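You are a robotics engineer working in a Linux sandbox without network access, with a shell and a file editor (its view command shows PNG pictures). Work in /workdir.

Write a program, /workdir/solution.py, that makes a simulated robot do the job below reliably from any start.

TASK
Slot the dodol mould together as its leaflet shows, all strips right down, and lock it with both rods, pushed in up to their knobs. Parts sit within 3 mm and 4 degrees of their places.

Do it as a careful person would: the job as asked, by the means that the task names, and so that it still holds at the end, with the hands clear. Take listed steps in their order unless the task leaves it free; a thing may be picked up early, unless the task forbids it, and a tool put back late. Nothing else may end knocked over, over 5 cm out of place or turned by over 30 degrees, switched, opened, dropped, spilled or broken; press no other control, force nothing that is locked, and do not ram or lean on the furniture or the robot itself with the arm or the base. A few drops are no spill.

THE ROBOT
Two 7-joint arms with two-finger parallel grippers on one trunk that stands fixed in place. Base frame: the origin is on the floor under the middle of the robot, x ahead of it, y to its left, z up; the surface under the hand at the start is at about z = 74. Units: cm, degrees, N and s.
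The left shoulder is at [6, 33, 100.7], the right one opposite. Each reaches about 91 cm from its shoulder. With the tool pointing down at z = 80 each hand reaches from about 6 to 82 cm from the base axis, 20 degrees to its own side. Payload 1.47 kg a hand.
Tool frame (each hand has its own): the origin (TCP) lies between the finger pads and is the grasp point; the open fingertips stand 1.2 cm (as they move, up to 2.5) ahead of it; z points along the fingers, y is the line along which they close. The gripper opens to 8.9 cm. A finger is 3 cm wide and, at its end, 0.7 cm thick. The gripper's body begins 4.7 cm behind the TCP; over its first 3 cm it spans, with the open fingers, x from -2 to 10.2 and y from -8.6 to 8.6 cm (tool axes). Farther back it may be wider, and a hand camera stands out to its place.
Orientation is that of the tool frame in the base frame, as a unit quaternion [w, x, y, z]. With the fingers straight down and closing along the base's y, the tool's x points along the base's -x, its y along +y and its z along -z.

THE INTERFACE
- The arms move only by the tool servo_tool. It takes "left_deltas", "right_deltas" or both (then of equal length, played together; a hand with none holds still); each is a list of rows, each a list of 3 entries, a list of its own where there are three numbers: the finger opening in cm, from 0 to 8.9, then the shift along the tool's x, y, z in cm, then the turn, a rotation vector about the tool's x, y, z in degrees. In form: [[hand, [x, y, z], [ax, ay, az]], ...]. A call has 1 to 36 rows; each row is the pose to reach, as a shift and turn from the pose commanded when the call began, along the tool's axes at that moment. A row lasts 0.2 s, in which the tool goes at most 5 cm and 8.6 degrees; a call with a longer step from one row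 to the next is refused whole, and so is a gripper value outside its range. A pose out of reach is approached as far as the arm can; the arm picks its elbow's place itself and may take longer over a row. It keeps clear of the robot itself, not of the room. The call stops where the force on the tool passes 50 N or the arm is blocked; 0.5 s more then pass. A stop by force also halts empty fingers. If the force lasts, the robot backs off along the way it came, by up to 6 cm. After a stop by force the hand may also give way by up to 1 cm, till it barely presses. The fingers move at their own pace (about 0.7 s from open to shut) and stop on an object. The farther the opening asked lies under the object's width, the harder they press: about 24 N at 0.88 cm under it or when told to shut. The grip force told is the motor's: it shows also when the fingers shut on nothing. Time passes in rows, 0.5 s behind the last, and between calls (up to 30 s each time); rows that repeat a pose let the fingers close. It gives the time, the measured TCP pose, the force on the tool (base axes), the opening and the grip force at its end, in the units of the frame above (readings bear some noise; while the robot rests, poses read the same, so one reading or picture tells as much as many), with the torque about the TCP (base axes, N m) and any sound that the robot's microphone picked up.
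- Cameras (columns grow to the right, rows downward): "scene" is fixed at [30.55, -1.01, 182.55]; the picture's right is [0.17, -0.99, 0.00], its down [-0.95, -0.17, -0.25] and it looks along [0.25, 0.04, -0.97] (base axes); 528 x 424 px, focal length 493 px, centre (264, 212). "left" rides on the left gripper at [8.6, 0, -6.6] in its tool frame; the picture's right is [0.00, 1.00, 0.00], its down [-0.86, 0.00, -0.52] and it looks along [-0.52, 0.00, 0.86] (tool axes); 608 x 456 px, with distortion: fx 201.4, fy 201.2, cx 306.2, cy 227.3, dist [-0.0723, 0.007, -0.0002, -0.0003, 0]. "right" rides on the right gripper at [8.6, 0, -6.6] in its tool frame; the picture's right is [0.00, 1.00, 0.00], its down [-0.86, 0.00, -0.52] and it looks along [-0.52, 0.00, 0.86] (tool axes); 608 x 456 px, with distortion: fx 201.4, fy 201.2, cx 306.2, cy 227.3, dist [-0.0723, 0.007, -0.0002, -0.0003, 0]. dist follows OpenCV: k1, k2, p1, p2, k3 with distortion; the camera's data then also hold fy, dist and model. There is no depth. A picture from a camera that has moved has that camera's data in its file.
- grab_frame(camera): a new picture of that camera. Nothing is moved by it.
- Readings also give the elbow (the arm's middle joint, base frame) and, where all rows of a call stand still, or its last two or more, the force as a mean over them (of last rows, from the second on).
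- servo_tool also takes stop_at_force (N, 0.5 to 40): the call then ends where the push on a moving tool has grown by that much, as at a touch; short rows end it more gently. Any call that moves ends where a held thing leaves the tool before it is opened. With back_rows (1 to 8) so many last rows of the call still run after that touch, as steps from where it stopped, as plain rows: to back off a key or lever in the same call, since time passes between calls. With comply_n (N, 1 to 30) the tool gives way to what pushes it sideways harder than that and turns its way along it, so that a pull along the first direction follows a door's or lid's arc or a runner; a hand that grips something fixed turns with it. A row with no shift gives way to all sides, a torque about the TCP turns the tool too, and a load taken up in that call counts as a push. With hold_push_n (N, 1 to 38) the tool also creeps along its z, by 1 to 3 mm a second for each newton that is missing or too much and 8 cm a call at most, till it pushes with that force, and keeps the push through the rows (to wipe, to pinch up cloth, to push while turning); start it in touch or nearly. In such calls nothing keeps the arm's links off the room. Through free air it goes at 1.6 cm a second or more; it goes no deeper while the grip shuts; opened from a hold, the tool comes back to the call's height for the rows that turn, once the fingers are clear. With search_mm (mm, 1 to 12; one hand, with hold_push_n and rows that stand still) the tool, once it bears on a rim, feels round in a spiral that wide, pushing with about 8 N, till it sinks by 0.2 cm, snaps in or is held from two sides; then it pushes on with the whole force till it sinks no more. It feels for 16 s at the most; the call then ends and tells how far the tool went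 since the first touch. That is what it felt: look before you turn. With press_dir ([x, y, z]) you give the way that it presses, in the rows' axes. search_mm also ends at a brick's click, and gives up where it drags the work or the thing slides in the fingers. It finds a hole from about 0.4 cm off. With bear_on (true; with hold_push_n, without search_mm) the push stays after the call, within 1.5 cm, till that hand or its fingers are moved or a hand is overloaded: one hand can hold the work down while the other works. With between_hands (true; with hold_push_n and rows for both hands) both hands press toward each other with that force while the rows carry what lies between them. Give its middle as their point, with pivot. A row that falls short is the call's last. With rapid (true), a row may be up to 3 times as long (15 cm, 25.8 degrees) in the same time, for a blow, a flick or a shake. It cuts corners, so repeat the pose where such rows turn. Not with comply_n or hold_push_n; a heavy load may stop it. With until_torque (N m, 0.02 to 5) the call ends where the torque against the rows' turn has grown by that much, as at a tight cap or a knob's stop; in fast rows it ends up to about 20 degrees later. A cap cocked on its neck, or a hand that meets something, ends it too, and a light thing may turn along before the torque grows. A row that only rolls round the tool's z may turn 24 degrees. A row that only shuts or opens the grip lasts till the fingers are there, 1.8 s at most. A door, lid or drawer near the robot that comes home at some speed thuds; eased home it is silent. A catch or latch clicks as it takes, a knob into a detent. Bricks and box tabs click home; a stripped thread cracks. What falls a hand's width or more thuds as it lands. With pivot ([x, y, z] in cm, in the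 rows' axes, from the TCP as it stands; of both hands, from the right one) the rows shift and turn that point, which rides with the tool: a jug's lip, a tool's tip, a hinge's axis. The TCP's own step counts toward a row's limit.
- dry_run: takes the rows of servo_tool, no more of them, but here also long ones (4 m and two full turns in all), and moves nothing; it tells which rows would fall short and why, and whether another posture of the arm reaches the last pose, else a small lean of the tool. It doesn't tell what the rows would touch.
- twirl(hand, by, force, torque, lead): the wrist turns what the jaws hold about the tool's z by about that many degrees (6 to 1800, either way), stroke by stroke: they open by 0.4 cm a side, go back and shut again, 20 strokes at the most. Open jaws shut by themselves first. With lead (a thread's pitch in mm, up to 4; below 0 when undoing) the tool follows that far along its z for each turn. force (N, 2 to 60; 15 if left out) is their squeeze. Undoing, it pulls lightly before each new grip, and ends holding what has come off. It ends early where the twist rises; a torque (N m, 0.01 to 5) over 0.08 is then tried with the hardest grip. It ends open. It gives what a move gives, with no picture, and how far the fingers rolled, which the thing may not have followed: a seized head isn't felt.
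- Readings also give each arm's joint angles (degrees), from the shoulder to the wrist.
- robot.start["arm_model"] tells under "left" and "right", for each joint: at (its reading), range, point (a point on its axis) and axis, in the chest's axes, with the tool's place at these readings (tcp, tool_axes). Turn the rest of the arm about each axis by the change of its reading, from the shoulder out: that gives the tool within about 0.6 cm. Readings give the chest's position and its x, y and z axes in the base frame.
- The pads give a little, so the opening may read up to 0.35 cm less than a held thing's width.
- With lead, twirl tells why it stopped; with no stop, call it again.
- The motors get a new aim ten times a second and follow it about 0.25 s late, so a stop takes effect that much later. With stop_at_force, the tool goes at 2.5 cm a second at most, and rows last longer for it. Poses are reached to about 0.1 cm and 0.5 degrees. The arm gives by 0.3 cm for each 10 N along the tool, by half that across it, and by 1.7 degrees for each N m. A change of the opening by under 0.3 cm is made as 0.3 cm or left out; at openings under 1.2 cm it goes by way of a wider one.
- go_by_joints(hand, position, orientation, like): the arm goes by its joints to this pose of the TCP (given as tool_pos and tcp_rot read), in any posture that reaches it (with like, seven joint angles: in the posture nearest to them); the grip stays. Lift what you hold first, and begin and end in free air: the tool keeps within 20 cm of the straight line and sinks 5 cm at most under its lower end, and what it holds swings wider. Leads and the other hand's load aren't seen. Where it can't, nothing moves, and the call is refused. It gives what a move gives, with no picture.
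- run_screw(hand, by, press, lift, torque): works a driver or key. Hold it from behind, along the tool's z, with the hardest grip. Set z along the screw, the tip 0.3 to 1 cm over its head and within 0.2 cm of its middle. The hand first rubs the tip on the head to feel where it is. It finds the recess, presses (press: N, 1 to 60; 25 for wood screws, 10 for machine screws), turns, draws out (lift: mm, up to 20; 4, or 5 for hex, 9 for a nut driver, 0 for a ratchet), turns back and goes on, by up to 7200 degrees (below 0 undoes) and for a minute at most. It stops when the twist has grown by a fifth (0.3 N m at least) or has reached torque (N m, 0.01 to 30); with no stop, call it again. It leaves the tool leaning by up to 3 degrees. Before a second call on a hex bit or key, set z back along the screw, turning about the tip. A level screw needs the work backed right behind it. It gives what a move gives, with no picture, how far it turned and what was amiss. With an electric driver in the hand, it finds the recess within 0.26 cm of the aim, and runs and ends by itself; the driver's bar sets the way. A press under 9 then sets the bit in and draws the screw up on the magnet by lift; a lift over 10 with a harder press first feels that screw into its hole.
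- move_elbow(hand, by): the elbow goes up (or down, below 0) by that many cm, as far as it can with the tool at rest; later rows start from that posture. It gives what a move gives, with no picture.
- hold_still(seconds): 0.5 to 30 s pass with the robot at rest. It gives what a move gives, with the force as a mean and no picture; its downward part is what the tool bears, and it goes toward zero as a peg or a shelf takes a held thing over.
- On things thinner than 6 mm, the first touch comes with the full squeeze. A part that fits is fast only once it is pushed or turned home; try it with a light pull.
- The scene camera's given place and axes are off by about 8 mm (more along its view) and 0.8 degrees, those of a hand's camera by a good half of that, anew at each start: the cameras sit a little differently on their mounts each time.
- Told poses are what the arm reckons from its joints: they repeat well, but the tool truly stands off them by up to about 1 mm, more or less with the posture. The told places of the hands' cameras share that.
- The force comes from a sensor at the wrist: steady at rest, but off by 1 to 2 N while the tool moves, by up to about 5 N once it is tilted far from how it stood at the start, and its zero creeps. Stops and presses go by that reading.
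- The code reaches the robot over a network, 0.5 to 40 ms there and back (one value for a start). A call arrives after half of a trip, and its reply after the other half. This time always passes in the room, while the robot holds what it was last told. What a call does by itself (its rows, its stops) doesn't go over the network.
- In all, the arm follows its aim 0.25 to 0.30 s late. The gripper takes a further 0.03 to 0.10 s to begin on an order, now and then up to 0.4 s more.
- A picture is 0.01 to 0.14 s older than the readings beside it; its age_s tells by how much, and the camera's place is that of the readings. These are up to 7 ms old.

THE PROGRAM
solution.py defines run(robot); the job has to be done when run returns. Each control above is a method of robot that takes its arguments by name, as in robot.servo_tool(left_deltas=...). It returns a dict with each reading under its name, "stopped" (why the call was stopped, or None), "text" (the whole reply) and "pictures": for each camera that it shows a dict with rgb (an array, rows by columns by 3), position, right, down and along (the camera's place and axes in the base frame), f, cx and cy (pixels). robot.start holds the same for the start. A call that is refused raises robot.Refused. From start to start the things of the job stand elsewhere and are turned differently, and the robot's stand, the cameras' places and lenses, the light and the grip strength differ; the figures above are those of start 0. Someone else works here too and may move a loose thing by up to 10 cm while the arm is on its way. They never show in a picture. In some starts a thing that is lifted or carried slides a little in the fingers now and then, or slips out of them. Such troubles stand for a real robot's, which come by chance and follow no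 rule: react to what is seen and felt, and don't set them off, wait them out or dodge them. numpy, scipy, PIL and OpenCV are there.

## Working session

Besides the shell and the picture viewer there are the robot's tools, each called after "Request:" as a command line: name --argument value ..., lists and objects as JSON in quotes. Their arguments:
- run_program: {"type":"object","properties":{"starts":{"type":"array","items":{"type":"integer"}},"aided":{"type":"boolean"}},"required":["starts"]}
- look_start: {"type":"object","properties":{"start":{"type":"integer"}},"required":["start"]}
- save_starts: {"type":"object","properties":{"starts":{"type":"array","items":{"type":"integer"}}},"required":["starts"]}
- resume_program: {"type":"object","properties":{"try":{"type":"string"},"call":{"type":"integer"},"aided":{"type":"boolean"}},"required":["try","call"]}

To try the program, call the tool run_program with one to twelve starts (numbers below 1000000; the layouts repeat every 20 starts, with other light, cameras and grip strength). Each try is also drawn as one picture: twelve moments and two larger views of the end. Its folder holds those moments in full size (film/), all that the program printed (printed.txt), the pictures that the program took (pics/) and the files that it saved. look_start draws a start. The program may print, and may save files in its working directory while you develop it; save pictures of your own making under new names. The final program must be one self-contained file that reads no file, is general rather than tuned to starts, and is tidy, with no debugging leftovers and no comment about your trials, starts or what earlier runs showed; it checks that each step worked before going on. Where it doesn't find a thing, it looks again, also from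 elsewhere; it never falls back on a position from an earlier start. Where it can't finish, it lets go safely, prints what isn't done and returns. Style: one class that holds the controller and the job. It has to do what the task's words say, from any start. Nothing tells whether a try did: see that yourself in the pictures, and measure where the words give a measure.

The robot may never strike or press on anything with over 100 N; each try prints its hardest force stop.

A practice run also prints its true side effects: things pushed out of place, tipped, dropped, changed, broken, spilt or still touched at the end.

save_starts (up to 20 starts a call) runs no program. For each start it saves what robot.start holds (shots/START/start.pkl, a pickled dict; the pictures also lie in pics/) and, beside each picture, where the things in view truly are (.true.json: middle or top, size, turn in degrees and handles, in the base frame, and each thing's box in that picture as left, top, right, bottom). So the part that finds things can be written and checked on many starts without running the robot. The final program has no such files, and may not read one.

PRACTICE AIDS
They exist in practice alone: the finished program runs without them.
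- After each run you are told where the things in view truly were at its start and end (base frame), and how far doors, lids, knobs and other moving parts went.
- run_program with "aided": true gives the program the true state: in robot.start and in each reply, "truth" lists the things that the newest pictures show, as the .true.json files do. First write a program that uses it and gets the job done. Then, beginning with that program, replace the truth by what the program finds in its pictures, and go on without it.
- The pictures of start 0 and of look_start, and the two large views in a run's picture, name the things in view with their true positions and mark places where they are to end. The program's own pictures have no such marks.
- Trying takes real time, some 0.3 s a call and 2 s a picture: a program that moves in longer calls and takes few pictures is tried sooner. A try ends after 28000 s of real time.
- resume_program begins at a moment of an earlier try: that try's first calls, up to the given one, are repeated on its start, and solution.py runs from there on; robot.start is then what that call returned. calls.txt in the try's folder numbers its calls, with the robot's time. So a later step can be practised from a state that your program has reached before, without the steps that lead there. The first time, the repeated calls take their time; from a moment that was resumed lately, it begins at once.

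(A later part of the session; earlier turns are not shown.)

```bash
cd /workdir; cat src/d_job.py | head -520
```

```text
class MouldAssembly:
    """The robot's controller and the job."""

    def __init__(self, robot):
        self.robot, self.reading = robot, robot.start
        self.troubles = (Setback, robot.Refused, ValueError, IndexError, cv2.error)
        self.aim = {hand: self.tool(hand) for hand in HANDS}
        self.opening = dict.fromkeys(HANDS, WIDE_OPEN)
        self.held = dict.fromkeys(HANDS)
        self.mount = dict.fromkeys(HANDS, np.eye(4))
        self.plate, self.base, self.middle = {}, None, None
        self.keep_out = np.array([TRUNK])
        self.seats, self.loose, self.racks = seats(), [], []
        self.tried, self.failures, self.pushed = [], 0, 0
        for shape in PARTS:
            shape.ways = ways_to_grip(shape)

    # ------------------------------------------------------------ moving

    def tool(self, hand):
        pose = shift(*self.reading[hand + "_tool_pos"])
        pose[:3, :3] = Rotation.from_quat(np.roll(self.reading[hand + "_tcp_rot"], -1)).as_matrix()
        return pose

    def gap(self, hand):
        return self.reading[hand + "_finger_gap"]

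    def play(self, hand, path, **options):
        """Run a hand through a list of poses. Tells whether it was stopped or fell short on the way."""
        for first in range(0, len(path), 21):
            poses = path[first:first + 21]
            if first:
                poses = through([self.aim[hand], poses[0]]) + poses[1:]
            steps = [untwist(inv(self.aim[hand]) @ pose).tolist() for pose in poses]
            rows = [[float(self.opening[hand]), step[:3], step[3:]] for step in steps]
            self.reading = self.robot.servo_tool(**{hand + "_deltas": rows}, **options)
            lag = untwist(inv(poses[-1]) @ self.tool(hand))
            astray = self.reading["stopped"] or np.linalg.norm(lag[:3]) > 0.17 or np.linalg.norm(lag[3:]) > 0.65
            self.aim[hand] = self.tool(hand) if astray else poses[-1]
            if astray: log('   astray', hand, lag, self.reading["stopped"], self.reading[hand + "_wrist_force"], self.gap(hand))  #DEV
            self.check_loads()
            if self.reading["stopped"] or np.linalg.norm(lag[3:]) > 3 or np.linalg.norm(lag[:3]) > 1:
                return True
        return False

    def check_loads(self):
        for hand, load in self.held.items():
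            if load and self.gap(hand) < max(load.gap - 0.5, 0.6 * load.gap - 0.05):
                self.held[hand] = None
                raise Setback(f"a {load.shape.name} slipped out of the fingers")

    def go(self, hand, goal):
        """Move straight to a pose nearby. An arm that was pressing on something takes two goes."""
        for _ in range(2):
            if not self.play(hand, glide(self.aim[hand], goal) + [goal]):
                return
            if self.reading["stopped"]:
                break
        raise Setback(f"the {hand} hand was held up on its way")

    def nudge(self, hand, position):
        """Bring a hand exactly to a position nearby, and leave its orientation alone."""
        for _ in range(3):
            miss = position - self.tool(hand)[:3, 3]
            if np.abs(miss @ self.aim[hand][:3, :3]).max() > 0.055:
                self.go(hand, shift(*miss) @ self.aim[hand])
        if np.linalg.norm(position - self.tool(hand)[:3, 3]) > 0.25:
            raise Setback(f"the {hand} arm falls short of its place")

    def feel(self, hand, goal, force):
        """Move straight toward a pose until something is touched. Tells whether it was."""
        return self.play(hand, glide(self.aim[hand], goal, stride=0.3), stop_at_force=force)

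    def set_fingers(self, hand, opening):
        self.opening[hand] = opening
        self.play(hand, [self.aim[hand]] * 2)

    def solids(self, hand, tool):
        """The boxes of a hand and of what it holds, for the hand in a given pose."""
        load = self.held[hand]
        if load:
            return [(tool, hand_boxes(load.gap)), (tool @ load.place, load.shape.boxes)]
        return [(tool, hand_boxes(self.opening[hand]))]

    def lowest(self, hand, tool):
        return min(underside(*solid) for solid in self.solids(hand, tool))

    def raised(self, hand, tool, height=SAFE_HEIGHT):
        """A hand's pose, lifted till the hand and its load are over a height."""
        return shift(z=max(height - self.lowest(hand, tool), 0)) @ tool

    def room(self, hand, tool, other_tool=None):
        """The least gap from a hand in this pose to the other arm, the trunk and what stands behind the work."""
        other, mine = OTHER[hand], self.solids(hand, tool)
        theirs = self.solids(other, self.tool(other) if other_tool is None else other_tool)
        return min(arms_gap(hand, mine, theirs), *(clearance(*solid, np.eye(4), self.keep_out).min() for solid in mine))

    def route(self, hand, goal):
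        """A path up, over everything on the table and down again, or None if there is no room."""
        start = self.aim[hand]
        over_start, over_goal = self.raised(hand, start), self.raised(hand, goal)
        needed = min(1.5, self.room(hand, start) - 0.3, self.room(hand, goal) - 0.3)
        reach = max(FULL_REACH, *posture(hand, np.array([over_start, over_goal])).reach) + 0.3
        for back, aside, up in sorted(product((0, 8, 16, 24), (0, 10, 20), (0, 8)), key=sum):
            across = sweep(hand, over_start, over_goal, (-back, SIDE[hand] * aside, up))
            sags = np.array([SAFE_HEIGHT - 1 - self.lowest(hand, pose) for pose in across])
            steps = np.arange(len(across))
            lifts = np.max(sags - 1.5 * np.abs(steps[:, None] - steps), axis=1).clip(0)
            across = through([over_start] + [shift(z=lift) @ pose for lift, pose in zip(lifts, across)] + [over_goal])
            path = glide(start, over_start) + across + glide(over_goal, goal)
            within_reach = posture(hand, np.array(across)).reach.max() < reach
            if within_reach and all(self.room(hand, pose) > needed for pose in path):
                return path
        return None

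    def travel(self, hand, goal, leeway=0.7):
        """Bring a hand to a pose anywhere, with the other one making way if it must."""
        other = OTHER[hand]
        if not self.held[hand] and self.winding(hand) > 90:
            self.unwind(hand)
        for attempt in range(3):
            path = self.route(hand, goal) if self.held[other] or self.room(hand, goal) > 1.5 else None
            if not path and not self.held[other]:
                self.follow(other, self.route(other, self.rest(other)))
                path = self.route(hand, goal)
            if not path:
                self.follow(hand, self.route(hand, self.rest(hand)))
                path = self.route(hand, goal)
            self.follow(hand, path)
            lag = untwist(inv(goal) @ self.tool(hand))
            arrived = np.linalg.norm(lag[:3]) < leeway and np.linalg.norm(lag[3:]) < 2.15 * leeway
            if arrived and (attempt or self.winding(hand) < 150):
                return
            self.unwind(hand)
            if attempt and not self.held[other]:
                self.swing(hand, self.raised(hand, goal, SAFE_HEIGHT + 10))
        raise Setback(f"the {hand} arm did not reach its pose")

    def follow(self, hand, path):
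        if not path:
            raise Setback(f"there is no room for the {hand} arm to move")
        if self.play(hand, path + [path[-1]]) and self.reading["stopped"]:
            raise Setback(f"the {hand} arm was stopped: {self.reading['stopped']}")

    def rest(self, hand):
        return shift(54, SIDE[hand] * 47, 98) @ pointing(-SIDE[hand] * 60 * bool(self.held[hand]), 0)

    def winding(self, hand):
        """How far an arm has wound itself up: its joints drift against each other as the hand turns."""
        return np.abs(np.take(self.reading[hand + "_joint angles"], [0, 2, 4]) * [1, 1, 0.85]).max()

    def unwind(self, hand):
        """Bring an arm back to its resting pose, in its plain posture."""
        log('UNWIND', hand, self.reading[hand + "_joint angles"])  #DEV
        self.follow(hand, self.route(hand, self.rest(hand)))
        self.swing(hand, self.rest(hand))
        log('   unwound', self.reading[hand + "_joint angles"])  #DEV

    def swing(self, hand, goal):
        """Go by the joints to a pose high in the air, elbow up. Where no way is found, shift the elbow."""
        arm, rotation = posture(hand, goal), np.roll(Rotation.from_matrix(goal[:3, :3]).as_quat(), 1)
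        ahead = -SIDE[hand] * bearing(arm.wrist - SHOULDER[hand])
        like = np.array([ahead, 15, 0, 110, -SIDE[hand] * arm.swing, arm.bend, SIDE[hand] * arm.roll])
        for lift in (-6, 6):
            try:
                self.reading = self.robot.go_by_joints(
                    hand=hand, position=goal[:3, 3].tolist(), orientation=rotation.tolist(), like=like.tolist())
                break
            except self.robot.Refused:
                log('REFUSED swing')  #DEV
                self.reading = self.robot.move_elbow(hand=hand, by=lift)
        self.aim[hand] = self.tool(hand)
        self.check_loads()

    # ------------------------------------------------------------ looking

    def placed(self):
        return [seat for seat in self.seats if seat.pose is not None]

    def things(self, but=None):
        """Everything on the table whose place is known."""
        return without([self.base] + self.placed() + self.loose, but)

    def snap(self, hand):
        picture = self.robot.grab_frame(camera=hand)["pictures"][hand]
        margin = 0.15 if self.plate else 0.7
        hands = [(self.tool(hand), hand_boxes(self.gap(hand))[:-1], margin),
                 (self.tool(OTHER[hand]), hand_boxes(self.gap(OTHER[hand])), margin + 0.2)]
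        view = make_view(picture, hand, self.mount[hand], hands)
        if self.plate:
            sort_colours(view, self.plate[hand])
        keep(self, view)  #DEV
        return view

    def vantage(self, hand, points, eyes, worth, like=None):
        """A hand's pose that puts its camera at one of the eyes, with all the points in sight.

        After repeated setbacks the choice varies.
        """
        turns = np.array([pointing(heading, lean) for heading in range(0, 360, 15) for lean in (0, 15, 30, 45)])
        tools = np.repeat(turns[None], len(eyes), 0)
        tools[..., :3, 3] = np.asarray(eyes)[:, None] - turns[:, :3, :3] @ CAMERA[:3, 3]
        cameras = tools @ CAMERA
        rays = (points - cameras[..., None, :3, 3]) @ cameras[..., :3, :3]
        x, y = np.moveaxis(rays[..., :2] / np.maximum(rays[..., 2:], 0.1), -1, 0)
        framed = (np.abs(x) < 1.35) & (y > -1.0) & (y < np.where(np.abs(x) < 0.3, 0.6, 0.1))
        like = self.aim[hand] if like is None else like
        turning = np.arccos(np.clip((np.einsum("nij,ij->n", turns[:, :3, :3], like[:3, :3]) - 1) / 2, -1, 1))
        ease = comfort(hand, tools)
        whim = np.random.default_rng(self.failures).normal(size=len(eyes)) * 0.07 * np.clip(self.failures - 1, 0, 3)
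        merits = (worth + whim)[:, None] + 2 * framed.mean(-1) + 0.2 * ease - 0.15 * turning
        order = cheapest(np.where(ease > 0.5, -merits, np.inf).ravel())
        blockers = self.solids(OTHER[hand], self.tool(OTHER[hand]))[:1] * bool(self.held[OTHER[hand]])
        best, best_merit = None, -99
        for tool, eye, merit in zip(*(a[order] for a in (
                tools.reshape(-1, 4, 4), cameras[..., :3, 3].reshape(-1, 3), merits.ravel()))):
            if merit <= best_merit:
                break
            merit -= sum(2 * hidden(eye, points, pose, boxes, 0.3).mean() for pose, boxes in blockers)
            if merit > best_merit and self.lowest(hand, tool) > SAFE_HEIGHT - 0.5 and self.has_room(hand, tool):
                best, best_merit = tool, merit
        if best is None:
            raise Setback(f"the {hand} hand has nowhere to look from")
        return best

    def has_room(self, hand, tool):
        load = self.held[OTHER[hand]]
        if load:
            gaps = (self.room(hand, tool, other_tool) for other_tool in [None] + load.next_poses)
            return all(gap > 2.5 for gap in gaps) and bool(self.route(hand, tool))
        return clearance(tool, hand_boxes(WIDE_OPEN), np.eye(4), self.keep_out).min() > 1

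    def snap_from(self, hand, points, eyes, worth, like=None):
        """Take a picture of some points from the best of some places, which need not be met exactly."""
        self.opening[hand] = WIDE_OPEN
        self.travel(hand, self.vantage(hand, points, eyes, worth, like), leeway=2.5)
        return self.snap(hand)

    def look(self, hand, points, eye, like=None):
        """Take a picture of some points from a place, or from as near to it as the arm gets."""
        offsets = np.array(list(product((0, -4, -8, -14, 4), (0, 5, -5, 10, -10), (0, 4))))
        return self.snap_from(hand, points, eye + offsets, -np.linalg.norm(offsets, axis=1) / 20, like)

    def watch(self, hand, points, across):
        """Take a picture of some points from close by, looking along a direction as well as can be."""
        middle = points.mean(0)
        eyes = np.array([middle + distance * (turn(z=around) @ turn(y=-up))[:3, 0] for around in range(0, 360, 20)
                         for up in (25, 35, 45, 60, 80) for distance in (13, 17, 22, 28)])
        rays = points - eyes[:, None]
        worth = np.mean(np.abs(unit(rays) @ across) * 20 / np.linalg.norm(rays, axis=2), axis=1)
        return self.snap_from(hand, points, eyes, worth)

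    def move_base(self, pose):
        """Take note of the base's place. Where it first stood is the table's middle, with tall things behind."""
        self.base.pose = on_table(pose)
        for seat in self.placed():
            seat.pose = self.base.pose @ seat.seat
        if self.middle is None:
            self.middle = self.base.pose[:3, 3].copy()
        back = max(self.middle[0] + 18, pose[0, 3] + 15)
        self.keep_out = np.array([TRUNK] + [span((back + behind, 150), (-99, 99), (0, TABLE + height))
                                            for behind, height in ((0, 8), (3, 30))])

    def follow_base(self, views, things=()):
        """Measure the base afresh, and put each view in its exact place against it."""
        around = self.placed() + list(things)
        found = measure(BASE, self.base.pose, views, [0.5, 0.5, 0.05, 0.05, 0.05, 1], around)
        log('   base', found.count, '%.2f' % found.share, untwist(inv(self.base.pose) @ found.pose))  #DEV
        if not found.sure:
            raise Setback("the base is not where it was")
        self.move_base(found.pose)
        for view in views:
            own = measure(BASE, self.base.pose, [view], [0.1, 0.1, 0.1, 0.2, 0.2, 0.2], around, 1)
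            log('    view', view.hand, own.count, '%.2f' % own.share, untwist(inv(self.base.pose) @ own.pose))  #DEV
            if own.sure:
                view.pose = self.base.pose @ inv(own.pose) @ view.pose

    def find_base(self):
        """Find the base, use it to calibrate the hands' cameras, and see which end bears the brass caps."""
        middle, views = np.array([62, 0, TABLE]), []
        for ahead, aside, hand in product((44, 54, 36), (22, 36), HANDS):
            self.travel(hand, shift(ahead, SIDE[hand] * aside, 101) @ pointing(0, 22))
            views.append(self.snap(hand))
            sort_colours(views[-1], typical_shade(views[-1:], patch(shift(*middle), 20, 45, 0)) + PLATE_OVER_TABLE)
            found = find([BASE], views[-1:], middle, [])
            if found:
                break
        else:
            raise Setback("the base was not found")
        self.base = Record(shape=BASE, pose=None)
        self.move_base(found[0].pose)
        middle = self.base.pose[:3, 3]
        outline = carry(self.base.pose, list(product((-8, 8), (-12, 12), [4])))
        for hand in HANDS:
            outward = bearing(middle - SHOULDER[hand])
            for roll, lean, eye in ((-70, 15, (-3, 6, 24)), (0, 30, (-6, 0, 22)), (70, 15, (0, -3, 24))):
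                views.append(self.look(hand, outline, middle + np.multiply(eye, [1, SIDE[hand], 1]),
                                       pointing(outward + SIDE[hand] * roll, lean)))
        pose, self.mount = calibrate(views, self.base.pose)
        for view in views:
            view.pose = view.told @ self.mount[view.hand]
        self.plate = {hand: plate_shade([view for view in views[-6:] if view.hand == hand], pose) for hand in HANDS}
        for view in views:
            sort_colours(view, self.plate[view.hand])
        caps = [(x + aside, (POST_OUTER + CAP_OUTER) / 2, POST_TOP)
                for x in (-LONG_WALL_AT, LONG_WALL_AT) for aside in (-0.6, 0, 0.6)]
        self.move_base(max(pose, pose @ turn(z=180),
                           key=lambda way: sum(colour_count(view, "yellow", carry(way, caps)) for view in views)))
        log('calibrated', untwist(pose), [untwist(m) for m in self.mount.values()])  #DEV

    def overlook(self, hand, spots, step):
        """Pictures from above of places along the table. Each step shifts the points of view."""
        views = []
        for aside, ahead in spots:
            origin = self.base.pose[:3, 3] if aside < 10 else self.middle
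            spot = shift(*origin) @ shift((0, -4, 3)[step % 3], SIDE[hand] * (aside + 4 * (step % 2)))
            views.append(self.look(hand, carry(spot, list(product((-13, 12), (-8, 8), [2]))),
                                   carry(spot, [ahead, 0, 26]), pointing(0, 20)))
        return views

    def recover_base(self, views):
        """Find the base again, wherever it has been pushed."""
        found = measure(BASE, self.base.pose, views, [0.5, 0.5, 0.05, 0.05, 0.05, 1], self.placed())
        found = [found] if found.sure else find([BASE], views, self.middle, [])
        if not found:
            raise Setback("the base was not found")
        self.move_base(found[0].pose @ turn(z=0 if found[0].pose[:3, 0] @ self.base.pose[:3, 0] > 0 else 180))

    def survey(self, step):
        """Look over the whole table, and find all that is not yet in its seat.

        Walls and dividers hide each other, so the walls are sought again once the dividers are known.
        """
        views = [view for hand in HANDS for view in self.overlook(hand, ((8, 3), (22, -7), (35, 3), (49, -5)), step)]
        self.recover_base(views)
        self.loose = []
        for seat in self.seats:
            if seat.pose is None:
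                seat.pose = self.base.pose @ seat.seat
                if self.misfit(seat, views) is None:
                    seat.pose = None
        for colour in ("brown", "white", "brown", "yellow"):
            wanted = [seat.shape for seat in self.seats if seat.shape.colour == colour and seat.pose is None]
            self.loose = [part for part in self.loose if part.shape.colour != colour]
            self.loose += find(wanted, views, self.middle, self.things(), thorough=step > 0)
        for part in self.loose:
            part.pose = remeasure(part, views, self.things(but=part)).pose
        self.racks = self.racks or racks_under(self.loose)
        report(self, 'survey', self.things())  #DEV

    # ------------------------------------------------------------ choosing grips

    def obstacles(self, but=()):
        """The table, what stands behind the work and the things on it, as poses and boxes."""
        solids = [(thing.pose, thing.shape.boxes) for thing in without(self.things() + self.racks, *but)]
        return [slab(TABLE)] + solids + [(np.eye(4), self.keep_out)]

    def strays(self):
        """The loose parts that lie on the base."""
        over_base = np.array([span((-9, 9), (-POST_OUTER, POST_OUTER), (FLOOR, 30))])
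        return [part for part in self.loose if gap_to([part], self.base.pose, over_base) < 0]

    def hole_round(self, part):
        """The mouth of the post's hole through which a rod passes, or None."""
        if part.shape is LOCKING_ROD and part.pose[:3, 0] @ self.base.pose[:3, 1] > 0.9:
            for x in (-LONG_WALL_AT, LONG_WALL_AT):
                hole = carry(self.base.pose, (x, -POST_OUTER, HOLE_HEIGHT))
                if distance([hole], part.pose, part.shape.boxes) < 0.3:
                    return hole
        return None

    def candidates(self, shape):
        """The parts of a shape that are next in turn: those on the base, else those on which nothing lies."""
        parts = [part for part in self.loose if part.shape is shape]
        if not parts:
            raise Setback(f"no {shape.name} was found")
        free = [part for part in parts if min(gap_to(self.things(but=part), shift(z=up) @ part.pose, shape.boxes)
                                              for up in (1, 2, 3)) > -0.2]
        return [part for part in self.strays() if part.shape is shape] or free or parts

    def seatings(self, hand, seat, grips, widths, margin=0.15):
        """For each grip, the cost of seating the part with it, and the part's pose on the base."""
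        costs, poses = np.full(len(grips), np.inf), np.array([seat.seat] * len(grips))
        useful = np.flatnonzero((seat.shape is not LOCKING_ROD) | (grips[:, 0, 3] < KNOB - ROD / 2))
        turned = alike(seat.shape)[:, None] @ grips[useful]
        home, solids = self.base.pose @ seat.seat, self.obstacles(but=self.strays())
        strains = strain(hand, home @ turned, home @ way_in(seat.shape) @ turned)
        for k, best, cost in zip(useful, strains.argmin(0), strains.min(0)):
            poses[k] = seat.seat @ alike(seat.shape)[best]
            part = self.base.pose @ poses[k]
            around = [(part, seat.shape.boxes)] + solids
            if np.isfinite(cost) and fits(part @ grips[k], widths[k], LEAVING, around, margin):
                costs[k] = cost
        return costs, poses

    def meetings(self, giver, shape, grip, width, costs):
        """The grips with which the other hand can take a part over: their cost, number and the part's pose."""
        ways, taker, back = shape.ways, OTHER[giver], shift(z=-8)
        poses = meeting_places(self.middle, (0, 5, -5)[self.failures // 2 % 3])
        strains = strain(giver, poses @ grip, poses @ grip @ back, 65)
        poses, strains = poses[np.isfinite(strains)], strains[np.isfinite(strains)]
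        giving = hand_boxes(width + PASSING)
        for k in cheapest(costs):
            other, taking = ways.grips[k], hand_boxes(ways.widths[k] + PASSING)
            pairs = (grip, other), (grip @ back, other), (grip, other @ back)
            if all(clearance(mine, giving, theirs, taking).min() > 1.3 for mine, theirs in pairs):
                both = strains + strain(taker, poses @ other, poses @ other @ back, 65)
                for n in cheapest(both)[:10]:
                    if all(arms_gap(giver, [(poses[n] @ mine, giving)], [(poses[n] @ theirs, taking)]) > 1
                           for mine, theirs in pairs):
                        yield costs[k] + both[n], k, poses[n]
                        break

    def handover_plan(self, giver, shape, grip, width, seating, count):
        """The first of so many handovers that end with a grip that seats the part, or None."""
        ways, taker = shape.ways, OTHER[giver]
        if np.isinf(seating[taker if count == 1 else giver]).all():
            return None
        meetings = self.meetings(giver, shape, grip, width, seating[taker] if count == 1 else ways.costs)
        for _, k, pose in sorted(islice(meetings, 40 if count == 1 else 12)):
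            if count == 1 or self.handover_plan(taker, shape, ways.grips[k], ways.widths[k], seating, 1):
                return k, pose
        return None

    def seating_costs(self, seat):
        ways = seat.shape.ways
        return {hand: ways.costs + self.seatings(hand, seat, ways.grips, ways.widths)[0] for hand in HANDS}

    def pick_plan(self, seat, seating):
        """The part, hand, grip and slack that fill a seat with the fewest handovers.

        A rod that hangs in a post is taken by its knob. Any other part may lie on something unseen.
        """
        ways, choices = seat.shape.ways, list(product(self.candidates(seat.shape), HANDS))
        tools = np.array([part.pose @ ways.grips for part, _ in choices])
        costs = np.array([strain(hand, some, shift(z=7) @ some) for (_, hand), some in zip(choices, tools)])
        threaded = [self.hole_round(part) is not None for part, _ in choices]
        costs[np.ix_(threaded, ways.widths != 2 * KNOB_RADIUS)] = np.inf
        for spot in self.tried:
            costs += 0.6 * (np.linalg.norm(tools[..., :3, 3] - spot, axis=-1) < 1.2)

        def picks(costs, slack):
            for choice, k in cheapest_pairs(costs):
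                part, hand = choices[choice]
                bed = TABLE if threaded[choice] else underside(part.pose, part.shape.boxes) - 0.25
                solids = [slab(bed)] + self.obstacles()
                if all(fits(tools[choice, k] @ shift(z=-back), ways.widths[k], slack, solids) for back in (0, 2)):
                    yield part, hand, k, slack

        for slack in (TAKING, LEAVING):
            for plan in picks(costs + [seating[hand] for _, hand in choices], slack):
                return plan
            for barred, count in product((None, *HANDS), (1, 2)):
                bars = [[np.inf if hand == barred else 0] for _, hand in choices]
                for part, hand, k, _ in islice(picks(costs + ways.costs + bars, slack), 25):
                    if self.handover_plan(hand, seat.shape, ways.grips[k], ways.widths[k], seating, count):
                        return part, hand, k, slack
        grippable = any(picks(costs, LEAVING))
        if self.base.pose[0, 3] > FAR_OFF and (grippable or self.failures > 5):
            self.draw_base()
        for (part, _), in_post in zip(choices, threaded):
            if not in_post and (abs(part.pose[2, 1]) > 0.7 or not grippable):
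                self.drag(part)
        raise Setback(f"no {seat.shape.name} can be gripped where it lies")

    # ------------------------------------------------------------ taking parts

    def relocate(self, part, views):
        found = remeasure(part, views, self.things(but=part))
        log('   relocate', part.shape.name, found.count, '%.2f %.2f' % (found.share, found.coloured), untwist(inv(part.pose) @ found.pose))  #DEV
        if not found.likely:
            raise Setback(f"a {part.shape.name} is not where it was")
        part.pose = found.pose

    def sight(self, hand, views):
        load, tool = self.held[hand], self.tool(hand)
        found = measure_held(load.shape, tool, load.place, views, self.things())
        log('   sight', found.count, '%.2f %.2f' % (found.share, found.coloured), untwist(inv(tool @ load.place) @ found.pose))  #DEV
        if not found.likely:
            raise Setback(f"the {load.shape.name} is not seen in the fingers")
        load.place = inv(tool) @ found.pose

    def reach_round(self, hand, part, k, slack, views, deeper=0.0):
        """Bring open fingers round a part, and deeper if nothing stops them. Tells how far short they stay."""
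        grip, width = part.shape.ways.grips[k], part.shape.ways.widths[k]
        self.opening[hand] = width + slack
        self.go(hand, part.pose @ grip @ shift(z=-5))
        touched = self.feel(hand, part.pose @ grip @ shift(z=deeper), 5)
        self.relocate(part, views + [self.snap(hand)])
        miss = untwist(inv(self.tool(hand)) @ part.pose @ grip)
        log('   grip miss', miss, touched, self.tool(hand)[:3, 3])  #DEV
        if abs(miss[0]) > 1 or abs(miss[1]) > slack / 2:
            raise Setback(f"the fingers did not get round the {part.shape.name}")
        lift = 0.08 + FINGERTIP - fingertip(width + slack) if touched or deeper else 0
        self.go(hand, self.aim[hand] @ twist(miss * [0, 1, 0, 0, 0, 1]) @ shift(z=-lift))
        return miss[2]

    def grip(self, hand, part, k, slack):
        """Shut the fingers that stand round a part."""
        grip, width = part.shape.ways.grips[k], part.shape.ways.widths[k]
        place = twist(untwist(inv(self.tool(hand)) @ part.pose @ grip) * [1, 0, 1, 0, 1, 0]) @ inv(grip)
        self.set_fingers(hand, 0)
        log('   shut', self.gap(hand), self.reading[hand + '_wrist_force'], self.reading[hand + '_wrist_torque'])  #DEV
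        if not max(width - 0.45, 0.12) < self.gap(hand) < width + 0.2:
            self.set_fingers(hand, width + slack)
            raise Setback(f"the fingers did not close on the {part.shape.name}")
        self.held[hand] = Record(shape=part.shape, place=place, width=width, gap=self.gap(hand), next_poses=[])

    def bearing_finger(self, hand):
        """Press lightly on what stopped the open fingers. Tells the side on which it lies."""
        start, before = self.aim[hand], self.reading[hand + "_wrist_torque"]
        self.play(hand, [start @ shift(z=0.6)] * 3)
        lever = np.cross(-start[:3, 2], np.subtract(self.reading[hand + "_wrist_torque"], before))
        log('   bearing', lever, self.reading[hand + '_wrist_force'])  #DEV
        self.go(hand, start @ shift(z=-6))
        return start[:3, 1] * np.sign(lever @ start[:3, 1])

    def touch(self, part, spot, way, force, beyond, onward=((0, 0, 0),)):
```

```bash
cd /workdir; sed -n 520,929p src/d_job.py
```

```text
    def touch(self, part, spot, way, force, beyond, onward=((0, 0, 0),)):
        """Push on a spot of a part with shut fingertips, up to a force or a distance.

        The hand is held so that it has room for the onward shifts as well. Tells which hand did it, if any could.
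        """
        turns = np.array([pointing(heading, lean) for heading in range(0, 360, 15) for lean in (0, 15, 30, 40)])
        tools = shift(*spot - 5 * way) @ turns @ shift(z=-FINGERTIP)
        awry = 5 * (1 + tools[:, 2, 2]) + np.abs(tools[:, :3, 1] @ part.pose[:3, 0])
        costs = np.array([strain(hand, tools, shift(*5 * way + onward[-1]) @ tools) + awry for hand in HANDS])
        for side, k in cheapest_pairs(costs):
            hand, tool, gap = HANDS[side], tools[k], 0
            for _ in range(4):
                gap += gap_to([part], shift(*gap * way) @ tool, hand_boxes(0)[:4])
            steps = [(gap - 0.4) * way + step for step in onward[::-1]] + [0 * way]
            if all(fits(shift(*step) @ tool, 0, 0, self.obstacles(but=[part])) for step in steps):
                log('TOUCH', hand, untwist(tool), gap)  #DEV
                self.opening[hand] = 0
                self.travel(hand, tool)
                self.feel(hand, shift(*(gap + beyond) * way) @ tool, force)
                return hand
        return None

    def push(self, part, spot, way, force, beyond, back):
        """Push on a spot of a part, and draw the hand back by some way."""
        hand = self.touch(part, spot, way, force, beyond)
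        if not hand:
            raise Setback(f"no hand gets at the {part.shape.name}")
        self.go(hand, shift(*-back * way) @ self.aim[hand])
        return hand

    def ways_out(self, part, options):
        """Those of some slides that are free, and end where fingers get round the part."""
        ways, body = part.shape.ways, hull(part.shape.boxes)
        bed = underside(part.pose, body)
        limits = [([other], min(gap_to([other], part.pose, body), 0) - 0.15)
                  for other in self.things(but=part) + self.racks]
        tools = shift(z=bed - underside(levelled(part.pose), body)) @ levelled(part.pose) @ ways.grips
        solids = [slab(bed - 0.25)] + self.obstacles(but=[part])
        usable = [k for k in np.flatnonzero(tools[:, 2, 2] < -0.98) if fits(tools[k], ways.widths[k], 0, solids[:2])]
        for steps in options:
            if all(gap_to(other, shift(*step) @ part.pose, body) > least
                   for step in steps[::-1] for other, least in limits):
                there = shift(*steps[-1]) @ tools[usable]
                reached = np.maximum(*(comfort(hand, there) for hand in HANDS)) > 0
                if any(fits(tool, width, TAKING, solids, 0.05)
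                       for tool, width in zip(there[reached], ways.widths[usable][reached])):
                    yield steps

    def drag(self, part, obstacle=(0, 0, 0)):
        """Drag a part by its top to where it can be gripped. Failures make the stroke longer.

        If no short slide will do, the base makes way. Failing that, other slides are tried in turn.
        """
        options = slides(part, obstacle, max(1, self.failures - 1), self.middle[0])
        promising = list(islice(self.ways_out(part, options), 4))
        if not promising or np.linalg.norm(promising[0][-1]) > 5 or self.failures > 3:
            self.push_base_from(part)
        for steps, aside in product(promising + options[2 * self.failures::7][:4], (0, 0.5, -0.5)):
            steps = steps + DRAG_LAG * steps / np.linalg.norm(steps[-1])
            spot = part.pose[:3, 3] + aside * np.cross(UP, part.pose[:3, 0])
            hand = self.touch(part, spot, -UP, 3, 0.8, steps - 0.3 * UP)
            if hand:
                log('DRAG', part.shape.name, part.pose[:3, 3], steps[-1], len(promising))  #DEV
                start = self.aim[hand]
                self.play(hand, [start] * 2 + [shift(*step) @ start for step in steps], hold_push_n=5)
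                self.go(hand, shift(z=4) @ self.aim[hand])
                raise Setback(f"a {part.shape.name} had to be drawn into the open")
        raise Setback(f"no hand gets at the {part.shape.name}")

    def push_base(self, pose, box, way, stroke):
        """Slide the base by pushing on a piece of it, given as a pose on the base and a box."""
        piece = Record(shape=Record(name="base", boxes=np.array([box])), pose=self.base.pose @ pose)
        hand = self.push(piece, piece.pose[:3, 3], self.base.pose[:3, :3] @ way, 20, stroke, 1)
        self.travel(hand, self.rest(hand))

    def push_base_from(self, part):
        """If a part is hemmed in at one of the base's ends, push the base a little way off, but only once."""
        along = carry(inv(self.base.pose), part.pose[:3, 3])[1]
        end = np.sign(along)
        if abs(along) > POST_OUTER and gap_to([self.base], part.pose, part.shape.boxes) < 2.5 and end != self.pushed:
            self.pushed += end
            self.push_base(shift(0, end * 12.67, 2.8), span((-9, 9), (-0.75, 0.75), (0, 1)), (0, -end, 0), 4)
            raise Setback(f"the base had to be pushed away from a {part.shape.name}")

    def draw_base(self):
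        """Draw the base nearer by its front posts, one after the other."""
        post = span((-1.09, 1.09), (-0.7, 0.7), (-1, 1))
        for y, stroke in ((12.7, 3), (-12.6, 2.6)):
            self.push_base(shift(-LONG_WALL_AT, y, HOLE_HEIGHT), post, (-1, 0, 0), stroke)
        raise Setback("the base had to be drawn within reach")

    def release(self, hand, slack):
        """Let a part go, and draw the hand back from it."""
        load, self.held[hand] = self.held[hand], None
        self.set_fingers(hand, load.width + slack)
        self.go(hand, self.aim[hand] @ shift(z=-6))

    def unthread(self, hand):
        """If a hand holds a rod that is in a post's hole, bring it in line with the hole and draw it out."""
        load, axis = self.held[hand], self.base.pose[:3, 1]
        rod = Record(shape=load.shape, pose=self.tool(hand) @ load.place)
        hole = self.hole_round(rod)
        if hole is not None:
            in_line = shift(*hole) @ turn(*np.degrees(np.cross(rod.pose[:3, 0], axis))) @ shift(*-hole) @ self.aim[hand]
            inside = ROD / 2 - carry(inv(rod.pose), hole)[0]
            log('UNTHREAD', inside, untwist(inv(self.aim[hand]) @ in_line))  #DEV
            self.go(hand, in_line)
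            if self.feel(hand, shift(*-axis * (inside + 1.5)) @ in_line, 5.5):
                self.release(hand, LEAVING)
                raise Setback("a rod is stuck in its post")

    def lift(self, hand, idle_force):
        """Lift a gripped part a little. If something holds it back, put it back and let it go."""
        self.unthread(hand)
        start = self.aim[hand]
        self.go(hand, shift(z=3) @ start)
        log('   lifted', self.gap(hand), self.reading[hand + '_wrist_force'], idle_force)  #DEV
        if np.linalg.norm(np.subtract(self.reading[hand + "_wrist_force"], idle_force)) > 4:
            name = self.held[hand].shape.name
            self.feel(hand, start, 15)
            self.release(hand, LEAVING)
            raise Setback(f"a {name} is caught on something")

    def pick(self, part, hand, k, slack):
        """Take a part up. Round a rod's shaft or a flat strip the fingers go down till they touch."""
        grip, width = part.shape.ways.grips[k], part.shape.ways.widths[k]
        log('PICK', part.shape.name, part.pose[:3, 3], hand, untwist(grip), slack)  #DEV
        self.opening[hand] = WIDE_OPEN
        if self.winding(hand) > 65:
            self.unwind(hand)
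        self.travel(hand, shift(z=4) @ part.pose @ grip @ shift(z=-5))
        views, idle_force = [self.snap(hand)], self.reading[hand + "_wrist_force"]
        self.relocate(part, views)
        self.tried.append((part.pose @ grip)[:3, 3])
        short = self.reach_round(hand, part, k, slack, views, 0.7 if width in (STRIP_HEIGHT, 2 * ROD_RADIUS) else 0)
        if width == STRIP_HEIGHT and short > 0:
            self.drag(part, self.bearing_finger(hand))
        if short > 0.6:
            raise Setback(f"the fingers did not get down round the {part.shape.name}")
        self.grip(hand, part, k, slack)
        self.loose = without(self.loose, part)
        self.lift(hand, idle_force)

    def lay_down(self, hand):
        """Put a held part down in the freest place beside the base, and let it go."""
        load = self.held[hand]
        spot = max((self.middle + [-3, SIDE[hand] * aside, 0] for aside in range(20, 47, 2)), key=lambda spot: min(
            6, *(distance(patch(shift(*spot), 12, 1, 2), thing.pose, thing.shape.boxes) for thing in self.things())))
        tools = np.array([pointing(heading, lean) for heading in range(0, 360, 15) for lean in range(0, 50, 6)])
        parts = tools @ load.place
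        tools[:, :3, 3] = spot + 10 * UP - parts[:, :3, 3]
        costs = strain(hand, tools, shift(z=-9) @ tools) + np.abs(parts[:, :3, 0]) @ [0, 3, 20]
        log('LAY DOWN', hand, costs.min())  #DEV
        self.travel(hand, tools[costs.argmin()] if np.isfinite(costs.min()) else self.rest(hand))
        self.feel(hand, shift(z=TABLE - 0.3 - self.lowest(hand, self.aim[hand])) @ self.aim[hand], 4)
        self.release(hand, TAKING)

    def hand_over(self, giver, k, pose):
        taker, load = OTHER[giver], self.held[giver]
        grip = load.shape.ways.grips[k]
        log('HANDOVER', giver, untwist(pose), untwist(grip))  #DEV
        self.travel(giver, pose @ inv(load.place))
        points = carry(pose, np.linspace(*ends(load.shape), 8))
        views = [self.watch(taker, points, self.aim[giver][:3, 1])] if load.shape is LOCKING_ROD else []
        self.opening[taker] = load.shape.ways.widths[k] + PASSING
        self.travel(taker, pose @ grip @ shift(z=-8))
        views += [self.snap(taker), self.snap(giver)]
        self.sight(giver, views)
        part = Record(shape=load.shape, pose=self.tool(giver) @ load.place)
        if self.reach_round(taker, part, k, PASSING, views) > 0.6:
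            raise Setback(f"the {taker} hand did not get round the {load.shape.name}")
        self.grip(taker, part, k, PASSING)
        self.release(giver, PASSING)
        log('   handed', self.gap(taker), self.reading[taker + '_wrist_force'], self.reading[taker + '_wrist_torque'])  #DEV

    def fetch(self, seat):
        """Get a part into a grip that can seat it. Tells the hand, and the part's pose on the base."""
        seating = self.seating_costs(seat)
        if not any(self.held.values()):
            self.pick(*self.pick_plan(seat, seating))
        for _ in range(4):
            hand = "left" if self.held["left"] else "right"
            grip, width = inv(self.held[hand].place), self.held[hand].width
            costs, poses = self.seatings(hand, seat, grip[None], [width], 0)
            if np.isfinite(costs[0]):
                return hand, poses[0]
            plan = (self.handover_plan(hand, seat.shape, grip, width, seating, 1)
                    or self.handover_plan(hand, seat.shape, grip, width, seating, 2))
            if not plan:
                break
            self.hand_over(hand, *plan)
        raise Setback(f"no grip was found that seats the {seat.shape.name}")

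    # ------------------------------------------------------------ seating parts

    def survey_work(self, hand, views):
        """Measure the base and the part that a hand holds over it."""
        load = self.held[hand]
        self.follow_base(views, [Record(shape=load.shape, pose=self.tool(hand) @ load.place)])
        self.sight(hand, views)

    def line_up(self, hand, target, look, point=(0, 0, 0)):
        """Bring the held part to a pose over the base, by what `look` shows, and one of its points exactly."""
        load = self.held[hand]
        for _ in range(4):
            if self.feel(hand, self.base.pose @ target @ inv(load.place), 8):
                raise Setback(f"the {load.shape.name} met something on its way")
            self.survey_work(hand, look())
            goal, part = self.base.pose @ target, self.tool(hand) @ load.place
            miss = untwist(inv(goal) @ part)
            log('   line up', miss)  #DEV
            if np.abs(miss[:3]).max() < 0.35 and np.abs(miss[4:]).max() < 0.45 and abs(miss[3]) < 1.2:
                break
        self.nudge(hand, self.tool(hand)[:3, 3] + carry(goal, point) - carry(part, point))

    def slot_in(self, hand, home):
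        """Lower a strip into its slots."""
        other, load, pose = OTHER[hand], self.held[hand], self.base.pose @ home
        drop = 0.5 + (COMB_TOP - FLOOR if load.shape.length == LONG else STRIP_HEIGHT)
        self.travel(hand, pose @ way_in(load.shape) @ inv(load.place))
        load.next_poses = [pose @ inv(load.place)]
        points = carry(pose, list(product(np.linspace(*ends(load.shape)[:, 0], 7), [0], (0, 3.5, 7))))
        self.survey_work(hand, [self.watch(other, points, pose[:3, 1]), self.snap(hand)])
        for force in (10, 14, 20):
            self.line_up(hand, home @ shift(z=drop), lambda: [self.snap(other), self.snap(hand)])
            over = self.aim[hand]
            self.feel(hand, shift(z=-drop - 0.2) @ over, force)
            height = (inv(self.base.pose @ home) @ self.tool(hand) @ load.place)[2, 3]
            log('   lowered %.2f' % height, self.reading[hand + '_wrist_force'], self.reading[hand + '_wrist_torque'])  #DEV
            if height < 0.3:
                return
            self.go(hand, over)
        raise Setback(f"the {load.shape.name} does not go down")

    def push_in(self, hand, home):
        """Thread a rod through both its posts, up to its knob."""
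        other, load = OTHER[hand], self.held[hand]

        def look():
            rod = self.tool(hand) @ load.place
            points = carry(rod, list(product(np.linspace(-6, ROD / 2 + 3, 8), [0], (0, -3))))
            sides = [np.cross(rod[:3, 0], UP), UP][::1 if self.aim[other][2, 3] < TABLE + 14 else -1]
            return [self.watch(other, points, across) for across in sides] + [self.snap(hand)]

        def depth():
            return (inv(self.base.pose @ home) @ self.tool(hand) @ load.place)[0, 3]

        def aim_tip():
            """Swing the rod about the hole that it is in, till its tip points at the other one.

            A tip that stands high is levered up by that hole's lower rim, so the rod is raised off it.
            """
            for _ in range(4):
                self.survey_work(hand, look())
                rod = self.tool(hand) @ load.place
                hole, tip = carry(rod, [[KNOB - ROD / 2 - depth(), 0, 0], [ROD / 2, 0, 0]])
                miss = carry(self.base.pose @ home, [ROD / 2 + depth(), 0, 0]) - tip
                log('   aim tip', miss @ self.base.pose[:3, :3])  #DEV
                if np.linalg.norm(miss) < 0.2:
                    break
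                swing = turn(*np.degrees(np.cross(rod[:3, 0], miss) / np.linalg.norm(tip - hole)))
                self.go(hand, shift(*hole + 0.08 * UP * (miss[2] < -0.3)) @ swing @ shift(*-hole) @ self.aim[hand])

        def advance(goal):
            """Where the tip meets a post instead of its hole, swing it a little and try again."""
            back, way = self.aim[hand], shift(*(self.tool(hand) @ load.place)[:3, 0] * (goal - depth()))
            for up, aside in ((0, 0), (0.57, 0), (-0.57, 0), (0, 0.57), (0, -0.57)):
                self.go(hand, back @ turn(y=up, z=aside))
                self.feel(hand, way @ back @ turn(y=up, z=aside), 5.5)
                log('   advanced', up, '%.2f' % (goal - depth()), self.reading[hand + '_wrist_force'], self.reading[hand + '_wrist_torque'])  #DEV
                if depth() > goal - 1:
                    return
            raise Setback("the rod does not go in")

        start = home @ way_in(LOCKING_ROD)
        self.travel(hand, shift(z=3) @ self.base.pose @ start @ inv(load.place))
        load.next_poses = [self.base.pose @ start @ inv(load.place)]
        self.survey_work(hand, look())
        self.line_up(hand, start, look, (ROD / 2, 0, 0))
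        load.next_poses = []
        self.travel(other, self.rest(other))
        advance(-2)
        load.next_poses = [self.base.pose @ home @ inv(load.place)]
        aim_tip()
        for beyond in np.arange(0.45, 3, 0.45):
            advance(beyond)
            if depth() < beyond - 0.2:
                return
        raise Setback("the rod's knob did not meet its post")

    def misfit(self, seat, views):
        """How far each end of a seated part lies from its place, in the part's own frame."""
        spread = [0.5, 0.1, 0.1, 0.01, 0.3, 0.3] if seat.shape is LOCKING_ROD else [0.2, 0.15, 0.4, 1.5, 2, 0.6]
        found = measure(seat.shape, seat.pose, views, spread, self.things(but=seat))
        off = carry(inv(seat.pose) @ found.pose, ends(seat.shape)) - ends(seat.shape)
        log('   misfit', found.count, '%.2f %.2f' % (found.share, found.coloured), off.ravel())  #DEV
        there = found.likely and (found.share > 0.42 or found.coloured > 0.75)
        return off if there and (np.abs(off) < (0.8, 0.35, 1.5)).all() else None

    def press(self, seat, off):
        """Press a strip down where it stands high, or a rod in by its knob."""
        part = Record(shape=seat.shape, pose=seat.pose @ shift(*off.mean(0)))
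        if seat.shape is LOCKING_ROD:
            self.push(part, carry(part.pose, [-ROD / 2, 0, -0.7]), seat.pose[:3, 0], 5, 0.4 - off[0, 0], 4)
        else:
            along = np.diff(off[:, 2])[0] / (off[:, 2].max() + 0.1) * (seat.shape.length / 2 - 4)
            self.push(part, carry(part.pose, [along, 0, STRIP_HEIGHT / 2]), -UP, 15, 2 + off[:, 2].max(), 4)

    def inspect(self, seat):
        """Pictures of a seat, from its side and from above."""
        points = carry(seat.pose, list(product(np.linspace(*ends(seat.shape)[:, 0], 7), [0], (-1, 1))))
        return [self.watch(hand, points, across) for hand, across in zip(HANDS, (seat.pose[:3, 1], UP))]

    def settle(self, seat, views=None):
        """Make sure that a part is right home in its seat."""
        for attempt in range(4):
            views = self.inspect(seat) if attempt or not views else views
            self.follow_base(views)
            off = self.misfit(seat, views)
            if is_home(seat, off):
                seat.done = True
                return
            if off is not None and attempt:
                self.press(seat, off)
        seat.pose = None
        raise Setback(f"a {seat.shape.name} is not right in its seat")

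    def install(self, seat):
        """Fetch a part, put it into its seat and let it go."""
        hand, home = self.fetch(seat)
        (self.push_in if seat.shape is LOCKING_ROD else self.slot_in)(hand, home)
        seat.pose = self.base.pose @ seat.seat
        self.release(hand, LEAVING)
        self.opening[hand] = WIDE_OPEN
        self.go(hand, shift(z=3) @ self.aim[hand])
        self.settle(seat, [self.snap(OTHER[hand]), self.snap(hand)])

    def review(self):
        """Look at the finished mould from all round. The rods and short strips hold the long ones down."""
        outline = carry(self.base.pose, list(product((-8, 8), (-14, 14), [5])))
        views = [self.look(hand, outline, self.base.pose[:3, 3] + np.multiply(eye, [1, SIDE[hand], 1]))
                 for hand in HANDS for eye in ((-14, 4, 20), (-2, 15, 22))]
        self.follow_base(views)
        for seat in self.seats:
            if seat.shape.length != LONG and not is_home(seat, self.misfit(seat, views)):
                seat.done = False
                self.settle(seat)

    # ------------------------------------------------------------ the job

    def withdraw(self, lay_down):
        """Draw the hands back from the work, and if so told, lay down what they hold."""
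        for hand in sorted(HANDS, key=lambda hand: bool(self.held[hand])):
            if self.held[hand]:
                self.held[hand].next_poses = []
                self.unthread(hand)
                if lay_down:
                    self.lay_down(hand)
            else:
                self.play(hand, glide(self.aim[hand], self.aim[hand] @ shift(z=-4)))
            self.travel(hand, self.rest(hand))

    def take_stock(self, step):
        """Find out how things stand. Each step looks from other places."""
        if not self.plate:
            self.find_base()
        free = [hand for hand in HANDS if not self.held[hand]]
        if len(free) == 1:
            self.recover_base(self.overlook(free[0], ((8, 3), (0, -7)), step))
        else:
            self.survey(step)

    def assemble(self):
        """Fill the seats in their order. After a setback, draw back, look again and go on."""
        for step in range(MOST_SETBACKS):
            try:
                if step:
                    self.withdraw(lay_down=self.failures >= 3)
                else:
                    for hand in HANDS:
                        self.swing(hand, self.rest(hand))
                self.take_stock(step)
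                for seat in self.seats:
                    if not seat.done:
                        (self.install if seat.pose is None else self.settle)(seat)
                        self.failures, self.tried = 0, []
                return self.review()
            except self.troubles as setback:
                log('SETBACK', setback)  #DEV
                print("Setback:", setback)
                self.failures += 1
                if self.failures == PATIENCE:
                    break

    def run(self):
        self.assemble()
        for _ in range(3):
            try:
                self.withdraw(lay_down=True)
                break
            except self.troubles as setback:
                log('SETBACK', setback)  #DEV
                print("Setback:", setback)
        missing = [seat.shape.name for seat in self.seats if not seat.done]
        log('RESULT', missing)  #DEV
        print("Not in place: " + ", ".join(missing) if missing else "The mould is slotted together and locked.")


def run(robot):
    MouldAssembly(robot).run()
```

```bash
cd /workdir; cat src/z_dev.py; cat sum.sh; ./build.sh
```

```text
# ---- development hooks
import pickle, time
np.set_printoptions(precision=2, suppress=True, linewidth=200)
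INJECT = 0
if INJECT: MOST_SETBACKS = 60
_LOG = open('log.txt', 'w'); _VIEWS = []; _JOB = []
NM = {'mould base': BASE, 'long mould wall': LONG_WALL, 'long divider': LONG_DIVIDER, 'short mould wall': SHORT_WALL,
      'short divider': SHORT_DIVIDER, 'locking rod': LOCKING_ROD}
def log(*a):
    print('%5.1f' % (_JOB[0].reading['time_s'] if _JOB else 0), *a, file=_LOG, flush=True)
def DEBUG(*a): pass
def keep(job, view):
    p = dict(view.lens); p['rgb'] = cv2.imencode('.png', p['rgb'])[1]
    _VIEWS.append(dict(hand=view.hand, pic=p, hands=view.hands, mount=job.mount[view.hand], plate=job.plate.get(view.hand),
                       things=[(t.shape.name, t.pose) for t in job.things()] if job.base else [], time=job.reading['time_s'],
                       held={h: (l.shape.name, job.tool(h) @ l.place) for h, l in job.held.items() if l}, truth=job.robot.truth))
    log('  pic', len(_VIEWS) - 1, view.hand, 'call', job.robot.calls)
def report(job, tag, things):
    for t in things:
        c = [(np.linalg.norm(t.pose[:2, 3] - x['centre'][:2]), x) for x in job.robot.seen.values() if NM[x['name']] is t.shape]
        x = min(c, key=lambda a: a[0])[1] if c else None
        e = t.pose[:3, 3] - x['centre'] if x else np.zeros(3); tl = np.degrees(np.arccos(np.clip(t.pose[2, 2], -1, 1)))
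        if t.shape.colour is None: e[2] = 0
        bad = x and (np.abs(e).max() > .17 or t.shape is not LOCKING_ROD and abs(tl - x['tilt']) > 3)
        log(' ', tag, t.shape.name, t.pose[:3, 3], 'yaw %.1f tilt %.0f' % (bearing(t.pose[:, 0]), tl), 'share %.2f' % getattr(t, 'share', 0), ('BAD %s tilt %s' % (e, x['tilt'])) if bad else '')
class Spy:
    def __init__(self, robot): self.robot = robot; self.start = robot.start; self.Refused = robot.Refused; self.truth = None; self.seen = {}; self.calls = 0
    plan = {}; rng = np.random.default_rng()
    def inject(self, kw):
        job = _JOB[0]; key = next(iter(kw)); hand = key.split('_')[0]; load = job.held[hand]; rows = kw[key]
        if not load or len(kw) > 1 or all(job.held.values()) or np.abs(rows[-1][1]).max() < 1: return False
        n = sum(s.done for s in job.seats)
        if n not in self.plan: self.plan[n] = int(self.rng.uniform(3, 26)) if self.rng.random() < INJECT else 1e9
        r = self.plan[n]; self.plan[n] -= len(rows)
        if not 0 <= r < len(rows): return False
        self.plan[n] = 1e9; rows = [list(x) for x in (rows + [rows[-1]] * 9)[:r + 4]]; rows += [list(rows[-1]) for _ in range(5)]
        for x in rows[r:r + 4]: x[0] = load.gap + 1.5
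        kw[key] = rows; log('INJECT', load.shape.name, (job.aim[hand] @ twist(np.r_[rows[r][1], rows[r][2]]) @ load.place)[:3, 3]); return True
    def __getattr__(self, name):
        def call(**kw):
            hit = INJECT and name == 'servo_tool' and self.inject(kw)
            r = getattr(self.robot, name)(**kw); self.calls += 1
            if hit: r = dict(r, stopped='injected')
            if name == 'grab_frame' and 'truth' in r:
                self.truth = r['truth']; self.seen.update({tuple(t['centre']): t for t in r['truth'] if t['name'] in NM})
            return r
        return call
TEST_PRESS = 0; FAKE = 0; PREDONE = 0; LOW = []
class Dev(MouldAssembly):
    short = 2; fake = 2
    def find_base(s):
        super().find_base()
        for seat in s.seats[:PREDONE]: seat.pose = s.base.pose @ seat.seat; seat.done = seat is not s.seats[7]
    def feel(s, hand, goal, force):
        if TEST_PRESS and force == 5.5 and s.short and (inv(s.base.pose) @ goal @ s.held[hand].place)[1, 3] > ROD / 2 - KNOB - POST_OUTER:
            s.short -= 1; goal = shift(*-0.9 * s.base.pose[:3, 1]) @ goal; log('SHORTENED')
        if LOW and force == 5.5 and s.held[hand] and (goal - s.aim[hand])[:3, 3] @ s.base.pose[:3, 1] > 10:
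            d = LOW.pop(0); goal = shift(*d) @ goal; log('OFFSET', d)
        return super().feel(hand, goal, force)
    def misfit(s, seat, views):
        off = super().misfit(seat, views)
        if TEST_PRESS and seat is s.seats[FAKE] and off is not None and s.fake and len(views) == 2:
            s.fake -= 1; off = off + [[0, 0, 0], [0, 0, 0.3]]; log('FAKED')
        return off
def run(robot):
    job = Dev(Spy(robot)); _JOB.append(job); t0 = time.process_time()
    try: job.run()
    except Setback as e: log('SETBACK', e)
    finally:
        log('cpu %.0f' % (time.process_time() - t0)); pickle.dump(_VIEWS, open('views.pkl', 'wb'))
#!/bin/sh
# short digest of runs: ./sum.sh 018
for d in /workdir/runs/$1*; do echo "== $d"; grep -E 'SETB|DRAG|TOUCH|LAY|RESULT|bearing' $d/log.txt | cut -c1-130 | head -${2:-12}; echo "lowered: $(grep lowered $d/log.txt | awk '{printf "%s ",$3}') adv: $(grep advanced $d/log.txt | awk '{printf "%s ",$4}') $(tail -1 $d/log.txt)"; done
1942 solution.py
```

Request:
resume_program --try "036_start82" --call 273

```text
start 82: the program ran to its end; ended at 1302 s after 378 calls; force stops 0; side effects: none; picture: runs/039_start82/film.png
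truly, at the start (base frame, cm): mould base middle [59.3, 3.0, 77.5], turned -93.0 degrees; long divider middle [58.7, 43.9, 76.9], turned -1.0 degrees; long mould wall middle [58.6, 39.4, 76.9], turned -1.0 degrees; long mould wall middle [58.6, 34.9, 76.9], turned -1.0 degrees; long divider middle [58.5, 30.9, 76.9], turned -1.0 degrees; short divider middle [57.9, -18.1, 76.9], turned 0.0 degrees; short mould wall middle [57.8, -22.7, 76.9], turned 0.0 degrees; short divider middle [57.8, -27.3, 76.9], turned 0.0 degrees; short mould wall middle [52.1, -31.7, 76.9], turned -8.0 degrees; short divider middle [57.8, -36.5, 76.9], turned 0.0 degrees; locking rod middle [58.5, 26.6, 75.6], turned 179.0 degrees; locking rod middle [58.5, 22.9, 75.6], turned 179.0 degrees; mould strip board middle [57.8, -27.3, 75.1], turned -90.0 degrees; mould rod board middle [58.6, 33.4, 75.1], turned -91.0 degrees
truly, at the end (base frame, cm): mould base middle [59.4, 6.8, 77.5], turned -92.0 degrees; long divider middle [57.1, 6.9, 77.5], turned -92.0 degrees; long mould wall middle [52.4, 7.1, 77.5], turned -92.0 degrees; long mould wall middle [66.4, 6.5, 77.5], turned -92.0 degrees; long divider middle [61.6, 6.7, 77.5], turned -92.0 degrees; short divider middle [59.4, 6.8, 77.5], turned -2.0 degrees; short mould wall middle [59.8, 16.0, 77.5], turned -2.0 degrees; short divider middle [59.2, 2.3, 77.5], turned -3.0 degrees; short mould wall middle [59.0, -2.4, 77.5], turned -2.0 degrees; short divider middle [59.6, 11.3, 77.5], turned -2.0 degrees; locking rod middle [66.4, 5.4, 79.6], turned -92.0 degrees; locking rod middle [52.4, 5.9, 79.6], turned -92.0 degrees; mould rod board middle [58.6, 33.7, 75.1], turned -91.0 degrees; mould strip board middle [57.8, -27.4,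 75.1], turned -90.0 degrees; stirrer pan middle [78.0, -56.5, 77.6], turned -90.0 degrees; blue syrup pan middle [79.0, 63.0, 77.7], turned 0.0 degrees
Setback: the base had to be pushed away from a short divider
Setback: a short divider had to be drawn into the open
Setback: a short divider had to be drawn into the open
The mould is slotted together and locked.
```

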